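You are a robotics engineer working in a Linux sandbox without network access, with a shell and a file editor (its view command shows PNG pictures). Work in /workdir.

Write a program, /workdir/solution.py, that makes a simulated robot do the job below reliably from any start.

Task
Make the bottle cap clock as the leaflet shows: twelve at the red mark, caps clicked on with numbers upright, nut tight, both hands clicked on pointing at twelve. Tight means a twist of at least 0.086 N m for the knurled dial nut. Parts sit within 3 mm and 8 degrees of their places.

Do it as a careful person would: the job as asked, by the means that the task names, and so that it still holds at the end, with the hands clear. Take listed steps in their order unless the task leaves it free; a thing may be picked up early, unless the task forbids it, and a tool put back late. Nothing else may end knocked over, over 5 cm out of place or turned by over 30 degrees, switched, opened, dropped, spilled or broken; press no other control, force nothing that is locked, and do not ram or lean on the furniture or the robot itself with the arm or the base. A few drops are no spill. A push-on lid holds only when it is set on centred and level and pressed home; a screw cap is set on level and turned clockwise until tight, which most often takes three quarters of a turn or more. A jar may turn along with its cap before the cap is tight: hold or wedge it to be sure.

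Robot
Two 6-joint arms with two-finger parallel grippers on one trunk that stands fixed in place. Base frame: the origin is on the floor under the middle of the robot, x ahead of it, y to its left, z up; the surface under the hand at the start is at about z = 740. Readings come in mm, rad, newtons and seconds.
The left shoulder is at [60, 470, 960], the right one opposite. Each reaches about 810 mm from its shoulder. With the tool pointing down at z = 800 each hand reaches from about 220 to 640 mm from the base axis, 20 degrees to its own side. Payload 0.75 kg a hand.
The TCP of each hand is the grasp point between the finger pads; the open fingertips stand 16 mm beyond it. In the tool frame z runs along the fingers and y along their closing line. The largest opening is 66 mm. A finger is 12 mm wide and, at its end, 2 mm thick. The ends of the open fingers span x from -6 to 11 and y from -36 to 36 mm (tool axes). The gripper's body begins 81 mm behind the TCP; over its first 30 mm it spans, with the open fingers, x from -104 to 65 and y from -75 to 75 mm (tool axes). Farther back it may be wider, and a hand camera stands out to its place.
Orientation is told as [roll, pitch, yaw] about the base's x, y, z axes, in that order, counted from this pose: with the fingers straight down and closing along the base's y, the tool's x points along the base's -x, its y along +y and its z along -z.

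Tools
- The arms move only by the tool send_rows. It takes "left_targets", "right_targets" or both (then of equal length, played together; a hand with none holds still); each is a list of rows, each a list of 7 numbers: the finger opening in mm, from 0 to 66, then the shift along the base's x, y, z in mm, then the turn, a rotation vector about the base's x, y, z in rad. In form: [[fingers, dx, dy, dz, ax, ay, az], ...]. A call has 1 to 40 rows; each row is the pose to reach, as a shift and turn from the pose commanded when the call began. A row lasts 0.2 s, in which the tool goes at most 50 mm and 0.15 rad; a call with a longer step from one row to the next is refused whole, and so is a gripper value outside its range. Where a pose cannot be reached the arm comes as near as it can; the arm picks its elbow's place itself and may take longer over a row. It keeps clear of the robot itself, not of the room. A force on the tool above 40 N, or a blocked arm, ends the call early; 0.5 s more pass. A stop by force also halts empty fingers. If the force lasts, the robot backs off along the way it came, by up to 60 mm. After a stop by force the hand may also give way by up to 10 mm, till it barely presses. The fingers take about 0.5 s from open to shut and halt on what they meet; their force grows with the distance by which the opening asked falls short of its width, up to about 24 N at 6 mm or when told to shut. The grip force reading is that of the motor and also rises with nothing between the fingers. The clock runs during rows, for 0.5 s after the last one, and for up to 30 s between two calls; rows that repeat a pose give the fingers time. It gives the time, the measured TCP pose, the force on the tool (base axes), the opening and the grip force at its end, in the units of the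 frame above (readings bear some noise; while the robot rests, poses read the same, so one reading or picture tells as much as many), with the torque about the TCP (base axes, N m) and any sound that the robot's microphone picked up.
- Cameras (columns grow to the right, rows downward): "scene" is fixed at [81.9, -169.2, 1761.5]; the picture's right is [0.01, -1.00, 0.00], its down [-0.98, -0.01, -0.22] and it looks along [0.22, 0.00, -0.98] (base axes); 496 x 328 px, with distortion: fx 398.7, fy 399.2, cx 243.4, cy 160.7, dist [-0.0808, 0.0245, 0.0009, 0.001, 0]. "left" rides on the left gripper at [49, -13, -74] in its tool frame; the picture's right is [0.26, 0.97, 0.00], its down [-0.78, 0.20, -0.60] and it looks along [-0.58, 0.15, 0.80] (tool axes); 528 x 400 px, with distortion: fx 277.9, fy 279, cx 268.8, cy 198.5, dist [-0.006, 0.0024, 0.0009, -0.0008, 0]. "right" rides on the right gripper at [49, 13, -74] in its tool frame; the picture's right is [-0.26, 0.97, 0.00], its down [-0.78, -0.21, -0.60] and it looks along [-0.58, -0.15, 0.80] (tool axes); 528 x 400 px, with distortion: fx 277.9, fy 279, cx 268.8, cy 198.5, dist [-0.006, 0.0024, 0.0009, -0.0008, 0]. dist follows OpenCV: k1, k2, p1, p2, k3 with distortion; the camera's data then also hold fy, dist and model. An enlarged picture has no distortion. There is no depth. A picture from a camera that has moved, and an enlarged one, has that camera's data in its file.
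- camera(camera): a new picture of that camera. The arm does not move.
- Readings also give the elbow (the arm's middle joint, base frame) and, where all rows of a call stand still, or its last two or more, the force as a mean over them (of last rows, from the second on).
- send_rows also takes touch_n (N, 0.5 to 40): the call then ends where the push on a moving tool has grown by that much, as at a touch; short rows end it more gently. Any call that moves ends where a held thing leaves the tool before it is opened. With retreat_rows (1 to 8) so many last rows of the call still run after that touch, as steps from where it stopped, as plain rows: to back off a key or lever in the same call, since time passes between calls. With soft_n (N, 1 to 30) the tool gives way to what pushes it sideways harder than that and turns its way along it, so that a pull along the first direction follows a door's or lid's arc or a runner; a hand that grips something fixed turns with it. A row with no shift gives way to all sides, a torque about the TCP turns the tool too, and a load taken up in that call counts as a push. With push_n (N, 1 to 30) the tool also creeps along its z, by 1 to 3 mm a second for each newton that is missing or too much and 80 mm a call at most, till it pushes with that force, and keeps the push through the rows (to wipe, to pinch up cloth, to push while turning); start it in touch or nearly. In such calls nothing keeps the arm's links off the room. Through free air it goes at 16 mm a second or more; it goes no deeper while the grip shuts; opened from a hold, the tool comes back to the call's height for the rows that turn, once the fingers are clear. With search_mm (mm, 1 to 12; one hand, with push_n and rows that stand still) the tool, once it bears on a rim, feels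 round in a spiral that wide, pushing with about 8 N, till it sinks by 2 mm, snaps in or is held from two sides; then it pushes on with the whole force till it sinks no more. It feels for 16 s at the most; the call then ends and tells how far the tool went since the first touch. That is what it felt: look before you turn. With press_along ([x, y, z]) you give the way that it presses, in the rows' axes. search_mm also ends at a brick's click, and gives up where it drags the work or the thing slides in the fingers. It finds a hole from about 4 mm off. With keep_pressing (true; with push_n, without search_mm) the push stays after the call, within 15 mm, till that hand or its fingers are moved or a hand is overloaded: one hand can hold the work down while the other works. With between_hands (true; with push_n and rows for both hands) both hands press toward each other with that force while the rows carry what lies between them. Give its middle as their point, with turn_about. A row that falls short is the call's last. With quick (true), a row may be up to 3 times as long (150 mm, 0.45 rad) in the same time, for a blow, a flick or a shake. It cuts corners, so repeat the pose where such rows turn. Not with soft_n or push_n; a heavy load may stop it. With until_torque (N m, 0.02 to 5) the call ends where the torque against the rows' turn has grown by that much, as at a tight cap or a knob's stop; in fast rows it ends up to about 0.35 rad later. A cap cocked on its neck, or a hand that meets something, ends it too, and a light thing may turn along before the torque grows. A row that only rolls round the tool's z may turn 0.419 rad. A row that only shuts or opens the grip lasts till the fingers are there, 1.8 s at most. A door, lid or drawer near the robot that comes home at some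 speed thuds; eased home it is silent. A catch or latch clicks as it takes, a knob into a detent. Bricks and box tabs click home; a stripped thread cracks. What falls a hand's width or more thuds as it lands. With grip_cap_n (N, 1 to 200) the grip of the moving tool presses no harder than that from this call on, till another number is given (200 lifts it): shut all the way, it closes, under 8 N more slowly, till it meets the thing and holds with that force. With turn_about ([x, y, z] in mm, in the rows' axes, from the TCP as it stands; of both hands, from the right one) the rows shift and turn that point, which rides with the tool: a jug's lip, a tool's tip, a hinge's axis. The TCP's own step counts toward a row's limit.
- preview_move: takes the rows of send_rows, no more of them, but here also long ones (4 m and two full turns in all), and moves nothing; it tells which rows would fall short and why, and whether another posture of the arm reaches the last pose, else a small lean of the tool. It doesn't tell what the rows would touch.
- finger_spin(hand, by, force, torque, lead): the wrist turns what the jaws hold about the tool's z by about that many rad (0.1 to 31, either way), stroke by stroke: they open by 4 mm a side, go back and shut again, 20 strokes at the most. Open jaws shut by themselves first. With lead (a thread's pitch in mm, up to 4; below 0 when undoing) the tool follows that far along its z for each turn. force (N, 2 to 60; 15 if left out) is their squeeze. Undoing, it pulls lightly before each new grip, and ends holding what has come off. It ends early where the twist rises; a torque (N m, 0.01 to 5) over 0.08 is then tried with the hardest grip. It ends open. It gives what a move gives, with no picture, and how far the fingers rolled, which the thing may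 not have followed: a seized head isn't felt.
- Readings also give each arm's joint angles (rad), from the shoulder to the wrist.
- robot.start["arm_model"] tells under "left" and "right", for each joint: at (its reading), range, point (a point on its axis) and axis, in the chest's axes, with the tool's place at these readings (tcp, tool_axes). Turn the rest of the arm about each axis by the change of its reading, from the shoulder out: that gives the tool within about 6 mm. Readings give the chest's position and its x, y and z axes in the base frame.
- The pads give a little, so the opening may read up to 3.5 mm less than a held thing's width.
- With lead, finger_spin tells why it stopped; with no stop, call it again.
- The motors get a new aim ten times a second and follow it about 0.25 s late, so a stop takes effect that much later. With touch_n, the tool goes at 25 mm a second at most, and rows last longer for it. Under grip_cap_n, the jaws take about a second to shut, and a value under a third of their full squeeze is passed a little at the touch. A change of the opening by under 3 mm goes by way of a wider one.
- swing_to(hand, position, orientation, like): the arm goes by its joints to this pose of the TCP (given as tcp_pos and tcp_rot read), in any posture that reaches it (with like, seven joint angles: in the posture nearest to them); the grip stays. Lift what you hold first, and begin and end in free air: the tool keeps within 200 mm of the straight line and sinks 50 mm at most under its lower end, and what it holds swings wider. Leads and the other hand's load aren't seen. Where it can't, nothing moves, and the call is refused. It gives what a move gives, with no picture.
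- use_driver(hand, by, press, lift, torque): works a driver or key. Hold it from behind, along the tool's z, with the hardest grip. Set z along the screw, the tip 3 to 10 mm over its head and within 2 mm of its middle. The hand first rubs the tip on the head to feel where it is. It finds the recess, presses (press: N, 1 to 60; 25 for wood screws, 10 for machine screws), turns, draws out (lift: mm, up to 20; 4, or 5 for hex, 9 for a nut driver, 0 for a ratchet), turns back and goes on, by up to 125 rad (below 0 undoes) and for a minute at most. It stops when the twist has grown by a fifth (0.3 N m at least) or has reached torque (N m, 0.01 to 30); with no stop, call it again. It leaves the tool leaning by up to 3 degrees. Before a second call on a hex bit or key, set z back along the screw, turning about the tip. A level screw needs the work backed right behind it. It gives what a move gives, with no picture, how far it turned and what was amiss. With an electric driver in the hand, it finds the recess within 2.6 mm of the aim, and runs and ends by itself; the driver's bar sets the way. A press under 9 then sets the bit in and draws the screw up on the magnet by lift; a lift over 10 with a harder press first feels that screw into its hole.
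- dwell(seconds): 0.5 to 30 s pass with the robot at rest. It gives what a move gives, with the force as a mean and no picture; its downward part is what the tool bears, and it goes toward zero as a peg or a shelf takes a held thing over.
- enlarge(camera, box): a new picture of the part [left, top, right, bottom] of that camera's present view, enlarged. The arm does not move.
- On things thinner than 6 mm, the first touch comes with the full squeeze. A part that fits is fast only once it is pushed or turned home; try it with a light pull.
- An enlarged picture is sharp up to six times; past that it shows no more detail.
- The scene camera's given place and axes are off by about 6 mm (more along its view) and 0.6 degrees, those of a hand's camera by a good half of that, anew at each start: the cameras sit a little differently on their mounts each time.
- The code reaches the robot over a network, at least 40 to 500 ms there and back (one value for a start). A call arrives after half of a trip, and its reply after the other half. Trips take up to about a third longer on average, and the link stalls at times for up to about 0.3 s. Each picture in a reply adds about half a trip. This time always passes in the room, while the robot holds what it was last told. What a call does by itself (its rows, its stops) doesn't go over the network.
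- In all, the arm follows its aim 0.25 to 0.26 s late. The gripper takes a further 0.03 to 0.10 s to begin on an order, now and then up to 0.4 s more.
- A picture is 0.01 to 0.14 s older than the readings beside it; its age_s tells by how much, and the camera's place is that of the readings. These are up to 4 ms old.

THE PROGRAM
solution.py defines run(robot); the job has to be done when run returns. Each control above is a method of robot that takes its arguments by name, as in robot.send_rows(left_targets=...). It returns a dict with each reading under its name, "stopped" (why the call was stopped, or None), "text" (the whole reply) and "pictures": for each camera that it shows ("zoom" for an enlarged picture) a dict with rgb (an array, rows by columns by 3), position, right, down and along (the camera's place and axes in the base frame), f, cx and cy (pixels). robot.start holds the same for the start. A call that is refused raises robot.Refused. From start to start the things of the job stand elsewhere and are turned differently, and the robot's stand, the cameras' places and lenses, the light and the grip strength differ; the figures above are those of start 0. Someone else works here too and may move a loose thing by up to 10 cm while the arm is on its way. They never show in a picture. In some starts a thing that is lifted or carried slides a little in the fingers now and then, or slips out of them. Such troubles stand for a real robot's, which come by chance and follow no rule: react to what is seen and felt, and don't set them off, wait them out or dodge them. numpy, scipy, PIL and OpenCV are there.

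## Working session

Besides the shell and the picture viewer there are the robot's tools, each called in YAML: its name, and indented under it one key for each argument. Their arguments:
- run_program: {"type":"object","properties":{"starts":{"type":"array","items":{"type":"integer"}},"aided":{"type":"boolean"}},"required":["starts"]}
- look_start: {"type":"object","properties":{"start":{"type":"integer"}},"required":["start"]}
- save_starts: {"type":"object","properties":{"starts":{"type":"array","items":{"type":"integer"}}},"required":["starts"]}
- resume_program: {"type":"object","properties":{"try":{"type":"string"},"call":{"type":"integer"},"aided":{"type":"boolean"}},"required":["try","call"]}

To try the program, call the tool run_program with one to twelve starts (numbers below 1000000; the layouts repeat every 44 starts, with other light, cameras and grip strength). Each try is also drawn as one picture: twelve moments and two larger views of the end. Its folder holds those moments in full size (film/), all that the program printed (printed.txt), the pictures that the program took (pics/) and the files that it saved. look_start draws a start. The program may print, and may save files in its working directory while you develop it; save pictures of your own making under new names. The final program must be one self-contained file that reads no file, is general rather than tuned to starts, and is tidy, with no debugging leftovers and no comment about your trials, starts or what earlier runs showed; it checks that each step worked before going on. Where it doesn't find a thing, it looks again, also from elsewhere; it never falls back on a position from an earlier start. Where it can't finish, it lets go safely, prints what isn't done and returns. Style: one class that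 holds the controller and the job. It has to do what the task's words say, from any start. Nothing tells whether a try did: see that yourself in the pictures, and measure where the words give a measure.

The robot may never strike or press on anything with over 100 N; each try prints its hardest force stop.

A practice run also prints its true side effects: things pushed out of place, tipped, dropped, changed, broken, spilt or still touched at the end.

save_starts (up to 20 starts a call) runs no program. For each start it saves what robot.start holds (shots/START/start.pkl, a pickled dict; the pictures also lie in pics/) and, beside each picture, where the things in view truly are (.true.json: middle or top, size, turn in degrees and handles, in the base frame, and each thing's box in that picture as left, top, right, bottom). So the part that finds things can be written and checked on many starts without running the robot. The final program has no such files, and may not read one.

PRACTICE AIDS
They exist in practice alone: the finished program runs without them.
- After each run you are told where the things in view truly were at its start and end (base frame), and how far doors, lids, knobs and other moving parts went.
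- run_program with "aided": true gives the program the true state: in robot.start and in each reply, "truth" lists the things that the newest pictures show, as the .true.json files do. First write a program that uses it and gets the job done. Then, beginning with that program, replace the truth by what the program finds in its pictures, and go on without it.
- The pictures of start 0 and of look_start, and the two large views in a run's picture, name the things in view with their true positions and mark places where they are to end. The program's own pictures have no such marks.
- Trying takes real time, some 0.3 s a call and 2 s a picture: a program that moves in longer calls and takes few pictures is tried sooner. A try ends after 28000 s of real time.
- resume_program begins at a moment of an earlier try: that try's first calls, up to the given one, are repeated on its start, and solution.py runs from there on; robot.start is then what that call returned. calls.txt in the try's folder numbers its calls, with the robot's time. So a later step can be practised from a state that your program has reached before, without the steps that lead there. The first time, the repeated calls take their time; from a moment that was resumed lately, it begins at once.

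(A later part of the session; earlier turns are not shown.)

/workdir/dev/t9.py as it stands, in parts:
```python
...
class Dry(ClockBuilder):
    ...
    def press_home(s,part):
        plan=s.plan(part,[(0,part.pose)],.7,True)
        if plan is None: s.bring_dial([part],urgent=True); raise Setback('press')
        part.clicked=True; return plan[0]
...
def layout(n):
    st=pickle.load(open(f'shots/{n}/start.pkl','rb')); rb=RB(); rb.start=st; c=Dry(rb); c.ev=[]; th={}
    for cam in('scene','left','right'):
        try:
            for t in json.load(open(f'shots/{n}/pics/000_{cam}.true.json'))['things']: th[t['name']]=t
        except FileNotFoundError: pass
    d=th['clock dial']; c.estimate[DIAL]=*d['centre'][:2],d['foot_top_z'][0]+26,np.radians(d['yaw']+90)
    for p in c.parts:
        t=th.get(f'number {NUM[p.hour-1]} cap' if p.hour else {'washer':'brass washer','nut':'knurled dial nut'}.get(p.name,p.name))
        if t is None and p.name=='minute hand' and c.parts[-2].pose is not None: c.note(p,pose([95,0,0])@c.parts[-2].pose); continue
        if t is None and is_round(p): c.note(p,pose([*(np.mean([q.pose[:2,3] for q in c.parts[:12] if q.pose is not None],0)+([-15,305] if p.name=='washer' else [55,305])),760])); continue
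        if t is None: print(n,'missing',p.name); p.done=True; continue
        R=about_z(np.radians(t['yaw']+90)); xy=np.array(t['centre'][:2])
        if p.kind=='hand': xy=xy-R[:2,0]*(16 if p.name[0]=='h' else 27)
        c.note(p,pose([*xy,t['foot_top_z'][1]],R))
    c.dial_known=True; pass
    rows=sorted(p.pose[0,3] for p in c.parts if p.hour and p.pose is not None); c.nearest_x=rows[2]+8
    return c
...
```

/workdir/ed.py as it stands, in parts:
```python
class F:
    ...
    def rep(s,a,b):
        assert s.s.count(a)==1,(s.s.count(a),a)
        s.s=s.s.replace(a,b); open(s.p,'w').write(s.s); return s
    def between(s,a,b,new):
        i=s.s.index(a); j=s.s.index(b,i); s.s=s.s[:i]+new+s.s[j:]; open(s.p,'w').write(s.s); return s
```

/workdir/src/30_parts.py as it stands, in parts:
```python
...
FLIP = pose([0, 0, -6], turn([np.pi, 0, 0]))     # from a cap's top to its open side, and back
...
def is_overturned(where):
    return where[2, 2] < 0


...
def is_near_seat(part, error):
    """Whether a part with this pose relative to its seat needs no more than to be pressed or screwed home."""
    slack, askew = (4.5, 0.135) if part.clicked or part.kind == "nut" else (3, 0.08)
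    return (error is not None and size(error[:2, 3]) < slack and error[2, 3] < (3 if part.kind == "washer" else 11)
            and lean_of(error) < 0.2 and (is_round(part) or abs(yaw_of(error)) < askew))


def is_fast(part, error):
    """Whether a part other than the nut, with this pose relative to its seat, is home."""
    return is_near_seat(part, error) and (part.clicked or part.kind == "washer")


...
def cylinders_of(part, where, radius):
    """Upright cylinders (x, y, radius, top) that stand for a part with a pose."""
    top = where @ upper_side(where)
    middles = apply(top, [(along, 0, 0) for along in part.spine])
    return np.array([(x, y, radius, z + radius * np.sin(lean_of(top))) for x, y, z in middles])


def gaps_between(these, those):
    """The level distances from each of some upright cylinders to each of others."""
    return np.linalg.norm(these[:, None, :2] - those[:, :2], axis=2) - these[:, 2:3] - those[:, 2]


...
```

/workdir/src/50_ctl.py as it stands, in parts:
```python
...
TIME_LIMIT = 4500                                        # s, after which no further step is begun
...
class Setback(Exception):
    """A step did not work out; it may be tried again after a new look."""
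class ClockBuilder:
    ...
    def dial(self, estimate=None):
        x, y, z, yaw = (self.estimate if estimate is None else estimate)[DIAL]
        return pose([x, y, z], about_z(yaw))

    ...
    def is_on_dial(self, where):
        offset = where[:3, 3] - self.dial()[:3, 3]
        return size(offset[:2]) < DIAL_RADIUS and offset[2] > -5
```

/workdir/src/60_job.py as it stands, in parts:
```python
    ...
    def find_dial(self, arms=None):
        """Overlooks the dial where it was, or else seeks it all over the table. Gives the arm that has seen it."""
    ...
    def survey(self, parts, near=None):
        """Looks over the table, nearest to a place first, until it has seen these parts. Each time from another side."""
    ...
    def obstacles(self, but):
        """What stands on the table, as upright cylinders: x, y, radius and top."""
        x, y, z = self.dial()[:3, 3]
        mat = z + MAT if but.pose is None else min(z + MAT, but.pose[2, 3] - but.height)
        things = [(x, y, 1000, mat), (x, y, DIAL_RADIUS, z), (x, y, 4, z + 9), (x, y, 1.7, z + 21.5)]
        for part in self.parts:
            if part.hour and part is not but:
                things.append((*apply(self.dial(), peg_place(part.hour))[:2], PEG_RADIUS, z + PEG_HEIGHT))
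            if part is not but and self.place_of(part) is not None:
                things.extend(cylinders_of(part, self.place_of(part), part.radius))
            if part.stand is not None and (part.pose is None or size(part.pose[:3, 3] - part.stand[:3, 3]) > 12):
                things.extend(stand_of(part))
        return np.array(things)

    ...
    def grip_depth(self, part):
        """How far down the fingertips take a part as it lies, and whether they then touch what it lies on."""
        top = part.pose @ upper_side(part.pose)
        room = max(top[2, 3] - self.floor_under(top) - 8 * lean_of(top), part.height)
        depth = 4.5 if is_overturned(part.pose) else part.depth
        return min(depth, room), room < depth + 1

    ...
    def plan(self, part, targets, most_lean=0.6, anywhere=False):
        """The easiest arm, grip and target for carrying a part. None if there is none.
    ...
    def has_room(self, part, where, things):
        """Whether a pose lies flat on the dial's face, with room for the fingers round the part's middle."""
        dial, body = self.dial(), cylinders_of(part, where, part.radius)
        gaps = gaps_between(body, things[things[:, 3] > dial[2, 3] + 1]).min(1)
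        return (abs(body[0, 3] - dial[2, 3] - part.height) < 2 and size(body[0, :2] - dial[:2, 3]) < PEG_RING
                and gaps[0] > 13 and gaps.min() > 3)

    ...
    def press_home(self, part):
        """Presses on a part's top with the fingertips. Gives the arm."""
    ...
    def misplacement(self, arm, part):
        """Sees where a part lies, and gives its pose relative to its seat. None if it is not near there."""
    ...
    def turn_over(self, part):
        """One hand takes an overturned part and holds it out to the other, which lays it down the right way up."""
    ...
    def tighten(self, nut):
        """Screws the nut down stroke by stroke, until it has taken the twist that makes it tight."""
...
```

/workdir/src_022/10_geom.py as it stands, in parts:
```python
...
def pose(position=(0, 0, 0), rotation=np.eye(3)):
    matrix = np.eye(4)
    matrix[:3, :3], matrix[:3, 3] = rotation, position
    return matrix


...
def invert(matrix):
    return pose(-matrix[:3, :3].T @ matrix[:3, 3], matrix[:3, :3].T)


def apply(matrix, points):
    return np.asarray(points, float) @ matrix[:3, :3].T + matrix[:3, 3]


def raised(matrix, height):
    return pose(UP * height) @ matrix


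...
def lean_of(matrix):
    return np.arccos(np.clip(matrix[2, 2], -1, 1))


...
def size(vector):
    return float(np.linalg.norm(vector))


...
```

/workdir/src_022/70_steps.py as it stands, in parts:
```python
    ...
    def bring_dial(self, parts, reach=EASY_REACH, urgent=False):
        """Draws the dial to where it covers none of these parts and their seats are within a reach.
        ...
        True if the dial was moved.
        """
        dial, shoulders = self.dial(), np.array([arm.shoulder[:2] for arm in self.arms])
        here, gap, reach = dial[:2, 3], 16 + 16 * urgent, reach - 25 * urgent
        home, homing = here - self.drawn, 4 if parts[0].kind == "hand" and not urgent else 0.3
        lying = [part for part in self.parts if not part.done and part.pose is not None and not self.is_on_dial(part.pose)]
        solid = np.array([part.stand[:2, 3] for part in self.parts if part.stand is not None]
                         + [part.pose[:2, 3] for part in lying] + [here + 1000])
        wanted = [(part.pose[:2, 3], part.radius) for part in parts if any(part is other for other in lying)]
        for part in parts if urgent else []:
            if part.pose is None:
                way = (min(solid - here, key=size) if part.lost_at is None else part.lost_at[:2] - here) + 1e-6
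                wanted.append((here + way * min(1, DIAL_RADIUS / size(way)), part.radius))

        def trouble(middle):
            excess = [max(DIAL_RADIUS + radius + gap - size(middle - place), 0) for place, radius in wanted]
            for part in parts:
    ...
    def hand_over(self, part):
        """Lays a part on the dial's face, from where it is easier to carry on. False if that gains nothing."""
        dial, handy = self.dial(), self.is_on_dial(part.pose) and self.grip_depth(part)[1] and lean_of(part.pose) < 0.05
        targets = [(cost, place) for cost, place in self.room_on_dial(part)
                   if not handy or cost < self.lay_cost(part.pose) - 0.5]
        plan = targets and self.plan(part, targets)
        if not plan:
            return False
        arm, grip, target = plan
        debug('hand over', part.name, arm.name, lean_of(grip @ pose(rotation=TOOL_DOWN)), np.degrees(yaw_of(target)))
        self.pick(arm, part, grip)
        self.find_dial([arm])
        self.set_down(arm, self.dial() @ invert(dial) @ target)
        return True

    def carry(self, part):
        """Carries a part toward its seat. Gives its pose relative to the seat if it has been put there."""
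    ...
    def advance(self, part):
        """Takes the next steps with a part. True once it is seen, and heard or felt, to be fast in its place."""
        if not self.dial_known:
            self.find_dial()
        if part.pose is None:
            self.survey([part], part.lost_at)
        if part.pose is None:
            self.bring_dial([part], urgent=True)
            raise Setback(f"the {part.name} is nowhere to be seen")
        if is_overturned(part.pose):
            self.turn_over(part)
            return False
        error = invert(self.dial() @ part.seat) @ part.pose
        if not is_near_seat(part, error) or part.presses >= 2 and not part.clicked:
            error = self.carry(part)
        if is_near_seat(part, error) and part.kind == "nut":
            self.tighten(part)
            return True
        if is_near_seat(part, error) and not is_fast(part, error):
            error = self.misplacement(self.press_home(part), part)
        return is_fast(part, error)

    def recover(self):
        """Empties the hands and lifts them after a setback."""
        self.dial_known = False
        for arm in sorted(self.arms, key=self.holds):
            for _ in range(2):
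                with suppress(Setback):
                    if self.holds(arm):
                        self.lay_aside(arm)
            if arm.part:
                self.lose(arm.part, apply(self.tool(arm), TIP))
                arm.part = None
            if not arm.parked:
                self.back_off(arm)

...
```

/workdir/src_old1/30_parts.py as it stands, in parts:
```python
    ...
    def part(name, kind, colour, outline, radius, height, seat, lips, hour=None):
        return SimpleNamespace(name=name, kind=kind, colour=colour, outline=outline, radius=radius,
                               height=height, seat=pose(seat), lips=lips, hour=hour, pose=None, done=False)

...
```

```bash
cd /workdir && python3 - <<'EOF'
from ed import F
f=F('30_parts.py')
f.rep('''def gaps_between(''','''def stand_of(part):
    """Upright cylinders for the post, or the two bars, on which a part waited."""
    if part.kind != "hand":
        return cylinders_of(part, raised(part.stand, -min(part.height, 3)), 0.7 * part.radius)
    tops = apply(part.stand, [(x, y, -part.height) for x in (-15, max(part.widths)) for y in (-11, -4, 4, 11)])
    return np.insert(tops, 2, 4.5, axis=1)


def gaps_between(''')
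f=F('60_job.py')
f.rep('''            if part.stand is not None and (part.pose is None or size(part.pose[:3, 3] - part.stand[:3, 3]) > 12):''','''            if part.stand is not None:''')
f=F('70_steps.py')
f.rep('''        wanted = [(part.pose[:2, 3], part.radius) for part in parts if any(part is other for other in lying)]''',
'''        wanted = [(place[:2], part.radius) for part in parts if any(part is other for other in lying)
                  for place in cylinders_of(part, part.pose, 0)[::3]]''')
f.rep('''        dial, handy = self.dial(), self.is_on_dial(part.pose) and self.grip_depth(part)[1] and lean_of(part.pose) < 0.05
''','''        dial, handy = self.dial(), self.has_room(part, part.pose, self.obstacles(part))
''')
f.rep('''        plan = targets and self.plan(part, targets)''','''        plan = targets and self.plan(part, targets, anywhere=True)''')
f.between('''        if not self.dial_known:
            self.find_dial()
        if part.pose is None:''','''    def recover(''','''        if self.reply["time"] > TIME_LIMIT:
            raise Setback("it takes too long")
        if not self.dial_known:
            self.find_dial()
        if part.pose is None:
            self.survey([part], part.lost_at)
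        if part.pose is None:
            self.bring_dial([part], urgent=True)
            raise Setback(f"the {part.name} is nowhere to be seen")
        if is_overturned(part.pose):
            self.turn_over(part)
            return False
        error = invert(self.dial() @ part.seat) @ part.pose
        if not is_near_seat(part, error) or part.presses >= 2 and not part.clicked:
            error = self.carry(part)
            if is_near_seat(part, error) and part.kind == "nut" and part.fell and error[2, 3] < 3:
                part.pose = part.pose @ FLIP     # it has slid past the thread
                return False
        if is_near_seat(part, error) and part.kind == "nut":
            self.tighten(part)
            return True
        if is_near_seat(part, error) and not is_fast(part, error):
            error = self.misplacement(self.press_home(part), part)
            if is_near_seat(part, error) and part.kind == "hand" and part.fell and part.presses >= 2 and not part.clicked:
                part.pose = part.pose @ FLIP     # it does not catch this way up
        return is_fast(part, error)

''')
EOF
./mk.sh dev/dbg.py; rm -f trace.txt
sed -i 's/plan=s.plan(part,\[(0,part.pose)\],.7,True)/plan=s.plan_press(part)/; s/c=Dry(rb); c.ev=\[\]/c=Dry(rb); c.reply={"time":0}; c.ev=[]/' dev/t9.py
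(python3 dev/t9.py 0 22 0 > /tmp/a.txt &  python3 dev/t9.py 22 44 0 > /tmp/b.txt; wait); cat /tmp/a.txt /tmp/b.txt | cut -c1-230
```

```text
0 [ 376. -126.] 1 ok r0.6|r0.0|r0.5|r0.0|r0.2|l0.6|r0.0|l0.3|r0.0|l0.2|r0.0|r0.0|D[-10, 30]l0.5|l0.4T0.0|r0.2|r0.0| end 32 8s
1 [ 480. -110.] 0 ok l0.6Hr0.4|r0.2|l0.6Hr0.0|r0.0|r0.5|l0.6Hr0.0|r0.0|l0.4|r0.2|l0.4|r0.5|r0.5|D[-60, 45]l0.5|l0.5T0.0|D[30, -25]r0.0|r0.0| end 36 9s
2 [459.  -7.] 0 ok D[-30, -15]l0.6|r0.3|l0.2Hr0.2|r0.0|l0.5|l0.3|r0.0|l0.0|r0.3|l0.0|r0.6|r0.5|l0.3|l0.3T0.6|r0.2|r0.2| end 34 9s
3 [520. -13.] 1 ok D[-65, -20]l0.3Hr0.5|r0.3|l0.3Hr0.2|r0.0|l0.6|l0.4|r0.3|l0.0|r0.4|l0.0|r0.6|r0.6|l0.4|l0.4D[0, -25]T0.3|D[35, 25]r0.3|r0.3| end 36 10s
4 [407. -16.] 83 ok l0.0|r0.6|l0.3|r0.4|l0.6|l0.0Hr0.0|r0.2|l0.3|r0.0|l0.0|r0.2|r0.4|l0.3|l0.2T0.3|r0.0|r0.2| end 0 9s
5 [462. -28.] 0 ok D[-30, 0]l0.6|r0.3|l0.2Hr0.2|r0.0|l0.5|l0.3|r0.0|l0.0|r0.3|l0.0|r0.6|r0.5|l0.3|l0.3T0.5|r0.2|r0.2| end 30 9s
6 [461. -73.] -1 ok l0.4Hr0.4|r0.2|l0.4Hr0.2|r0.0|r0.5|l0.6|r0.0|l0.2|r0.3|l0.3|r0.5|r0.5|D[-25, 20]l0.5|l0.5T0.0|r0.0|r0.0| end 32 9s
7 [462. -25.] 1 ok D[-30, -5]l0.6|r0.3|l0.2Hr0.0|r0.0|l0.5|l0.3|r0.0|l0.0|r0.3|l0.0|r0.6|r0.5|l0.4|l0.3T0.5|r0.0|r0.2| end 30 9s
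8 [414. -10.] -1 ok l0.5|r0.3|l0.6|r0.0|l0.4|l0.2|r0.0|l0.0|r0.4|l0.0|r0.6|r0.0Hl0.3|l0.2|l0.2T0.6|r0.0|r0.2| end 0 9s
9 [464. -15.] 0 ok D[-30, -15]l0.6|r0.3|l0.2Hr0.2|r0.0|l0.5|l0.3|r0.0|l0.0|r0.3|l0.0|r0.5|r0.5|l0.4|l0.3T0.5|r0.2|r0.2| end 34 9s
10 [420. -58.] 1 ok l0.6|r0.2|l0.2Hr0.0|r0.0|r0.5|l0.5|r0.0|l0.0|r0.2|l0.0|r0.5|r0.3|l0.4|l0.4T0.0|r0.0|r0.0| end 0 8s
11 [ 418. -125.] -1 ok r0.6|r0.0|r0.5|r0.0|r0.3|l0.6|r0.0|l0.3|r0.0|l0.3|r0.2|r0.2|D[-30, 40]l0.5|l0.5T0.0|D[10, -10]r0.0|r0.0| end 36 8s
12 [476.  -8.] -89 ok D[-15, 35]l0.5|r0.0|l0.3|r0.2|l0.0|l0.2|r0.3Hl0.2|l0.2|r0.2Hl0.4|l0.5|D[0, -25]r0.5|r0.3|l0.3|l0.3D[0, 50]T0.6|D[5, -25]r0.3|r0.3| end 36 9s
13 [510. -25.] 0 ok D[-65, -5]l0.6|r0.3|l0.3Hr0.2|r0.0|l0.6|l0.4|r0.2|l0.0|r0.4|l0.0|r0.6|r0.5|l0.4|l0.4D[5, -25]T0.3|D[30, 10]r0.2|r0.3| end 36 9s
14 [473.  -7.] 1 ok D[-40, -20]l0.6|r0.3|l0.2Hr0.2|r0.0|l0.5|l0.3|r0.0|l0.0|r0.3|l0.0|r0.6|r0.5|l0.3|l0.3T0.6|r0.2|r0.2| end 45 7s
15 [420. -31.] 0 ok l0.6|r0.2|l0.2Hr0.0|r0.0|l0.5|l0.3|r0.0|l0.0|r0.3|l0.0|r0.5|r0.6|l0.3|l0.3T0.2|r0.0|r0.0| end 0 7s
16 [375. -25.] 0 ok l0.5|r0.0|l0.6|r0.0|l0.4|l0.2|r0.0|l0.0|r0.2|l0.0|r0.4|r0.4|l0.2|l0.2T0.0|r0.0|r0.0| end 0 6s
17 [377. -30.] 1 ok l0.5|r0.0|l0.6|r0.0|l0.5|l0.3|r0.0|l0.0|r0.2|l0.0|r0.4|r0.4|l0.2|l0.2T0.0|r0.0|r0.0| end 0 7s
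18 [379. -12.] -1 ok l0.4|r0.2|l0.6|r0.0|l0.4|l0.2|r0.0|l0.0|r0.3|l0.0|r0.5|r0.4|l0.2|l0.2T0.0|r0.0|r0.0| end 0 6s
19 [467. -19.] 2 ok D[-30, -15]l0.6|r0.3|l0.2Hr0.0|r0.0|l0.6|l0.4|r0.0|l0.0|r0.3|l0.0|r0.6|r0.5|l0.4|l0.4T0.5|r0.2|r0.2| end 34 7s
20 [452. -79.] -85 ok l0.4Hr0.0|r0.0|l0.6|r0.0|l0.2|l0.2|r0.4|l0.4|r0.5|l0.4Hr0.4|r0.2|r0.0|D[-10, 30]l0.5|l0.5T0.2|r0.0|r0.0| end 32 6s
21 [420. -44.] -1 ok l0.6|r0.2|l0.2Hr0.2|r0.0|r0.6|l0.4|r0.0|l0.0|r0.3|l0.0|r0.5|r0.5|l0.4|l0.4T0.0|r0.0|r0.0| end 0 6s
22 [472. -26.] 1 ok D[-40, -5]l0.6|r0.3|l0.2Hr0.0|r0.0|l0.6|l0.4|r0.0|l0.0|r0.3|l0.0|r0.6|r0.5|l0.4|l0.3T0.5|r0.2|r0.2| end 40 8s
23 [466. -24.] 1 ok D[-35, -5]l0.6|r0.3|l0.2Hr0.0|r0.0|l0.5|l0.3|r0.0|l0.0|r0.3|l0.0|r0.6|r0.5|l0.3|l0.3T0.5|r0.2|r0.2| end 35 8s
24 [378. -24.] 1 ok l0.5|r0.0|l0.6|r0.0|l0.4|l0.2|r0.0|l0.0|r0.2|l0.0|r0.4|r0.4|l0.2|l0.2T0.0|r0.0|r0.0| end 0 9s
25 [412. -70.] 1 ok l0.3Hr0.3|r0.0|l0.3Hr0.0|r0.0|r0.5|l0.5|r0.0|l0.0|r0.0|l0.0|r0.4|r0.4|l0.5|l0.5T0.0|r0.0|r0.0| end 0 9s
26 [480.  -5.] 0 ok D[-50, -20]l0.6|r0.3|l0.2Hr0.2|r0.0|l0.5|l0.3|r0.2|l0.0|r0.3|l0.0|r0.6|r0.5|l0.3|l0.3T0.6|D[15, 10]r0.2|r0.3| end 36 9s
27 [ 426. -127.] 3 ok l0.5Hr0.2|r0.0|l0.6Hr0.0|r0.0|r0.4|l0.5Hr0.0|r0.0|l0.3|r0.0|l0.3|r0.2|r0.2|D[-10, 50]l0.5|l0.5T0.0|D[0, -15]r0.0|r0.0| end 36 9s
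28 [378. -23.] 0 ok l0.5|r0.0|l0.6|r0.0|l0.4|l0.2|r0.0|l0.0|r0.2|l0.0|r0.4|r0.4|l0.2|l0.2T0.0|r0.0|r0.0| end 0 9s
29 [481.  -8.] 0 ok D[-50, -20]l0.6|r0.3|l0.2Hr0.2|r0.0|l0.5|l0.3|r0.2|l0.0|r0.3|l0.0|r0.6|r0.5|l0.3|l0.3T0.5|D[15, 10]r0.2|r0.3| end 36 9s
30 [375.  -9.] 0 ok l0.4|r0.2|l0.6|r0.0|l0.4|l0.2|r0.0|l0.0|r0.3|l0.0|r0.5|r0.4|l0.0|l0.0T0.0|r0.0|r0.0| end 0 8s
31 [475. -25.] 0 ok D[-40, -5]l0.6|r0.3|l0.2Hr0.2|r0.0|l0.5|l0.3|r0.0|l0.0|r0.3|l0.0|r0.6|r0.5|l0.4|l0.3T0.5|r0.2|r0.2| end 40 8s
32 [525. -25.] 0 ok D[-65, -5]l0.3Hr0.5|D[0, 25]r0.4|l0.4Hr0.2|r0.0|l0.5|l0.3|r0.3|l0.0|r0.5|l0.0|r0.2Hl0.2|r0.2Hl0.5|l0.3|l0.3D[0, -65]T0.1|D[35, 25]r0.3|r0.3| end 36 11s
33 [419. -99.] 1 ok l0.4Hr0.2|r0.0|r0.6|r0.0|r0.3|l0.6|r0.0|l0.2|r0.0|l0.2|r0.3|r0.3|D[-15, 25]l0.5|l0.5T0.0|r0.0|r0.0| end 29 9s
34 [425. -75.] 0 ok l0.3Hr0.3|r0.0|l0.3Hr0.0|r0.0|r0.5|l0.5|r0.0|l0.0|r0.2|l0.2|r0.4|r0.3|l0.5|l0.5T0.0|r0.0|r0.0| end 0 9s
35 [411.  -6.] 0 ok l0.5|r0.3|l0.6|r0.0|l0.4|l0.2|r0.0|l0.0|r0.4|l0.0|r0.6|r0.0Hl0.3|l0.2|l0.2T0.7|r0.0|r0.2| end 0 7s
36 [ 417. -116.] -1 ok r0.6|r0.0|r0.5|r0.0|r0.3|l0.6|r0.0|l0.3|r0.0|l0.3|r0.2|r0.2|D[-30, 30]l0.5|l0.5T0.0|r0.0|r0.0| end 42 7s
37 [520. -15.] 1 ok D[-65, -15]l0.6|r0.3|l0.3Hr0.2|r0.0|l0.6|l0.4|r0.3|l0.0|r0.4|l0.0|r0.6|r0.2Hl0.5|l0.4|l0.4D[0, -30]T0.3|D[35, 25]r0.3|r0.3| end 36 8s
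38 [419. -60.] -1 ok l0.6|r0.0|l0.2Hr0.0|r0.0|r0.5|l0.4|r0.0|l0.0|r0.2|l0.0|r0.4|r0.3|l0.4|l0.4T0.0|r0.0|r0.0| end 0 7s
39 [425. -65.] 1 ok l0.3Hr0.3|r0.2|l0.3Hr0.0|r0.0|r0.5|l0.5|r0.0|l0.0|r0.2|l0.0|r0.4|r0.3|l0.5|l0.5T0.0|r0.0|r0.0| end 0 7s
40 [423. -20.] -1 ok l0.6|r0.3|l0.0Hr0.2|r0.0|l0.5|l0.3|r0.0|l0.0|r0.3|l0.0|r0.6|r0.2Hl0.4|l0.3|l0.3T0.6|r0.0|r0.2| end 0 7s
41 [375.   2.] 0 ok l0.3|r0.2|l0.6|r0.0|l0.3|l0.0|r0.0|l0.0|r0.3|l0.0|r0.5|r0.0Hl0.2|l0.0|l0.0T0.1|r0.0|r0.0| end 0 5s
42 [467. -30.] -1 ok D[-35, 0]l0.6|r0.3|l0.2Hr0.2|r0.0|l0.5|l0.3|r0.0|l0.0|r0.3|l0.0|r0.5|r0.5|l0.4|l0.3T0.5|r0.0|r0.2| end 35 6s
43 [521. -27.] 2 ok D[-60, -5]l0.3Hr0.5|D[0, 25]r0.5|l0.3Hr0.2|r0.0|l0.6|l0.3|r0.3|l0.0|r0.5|l0.0|r0.2Hl0.3|r0.2Hl0.5|l0.3|l0.3D[0, -65]T0.1|D[30, 25]r0.2|r0.3| end 36 7s
```

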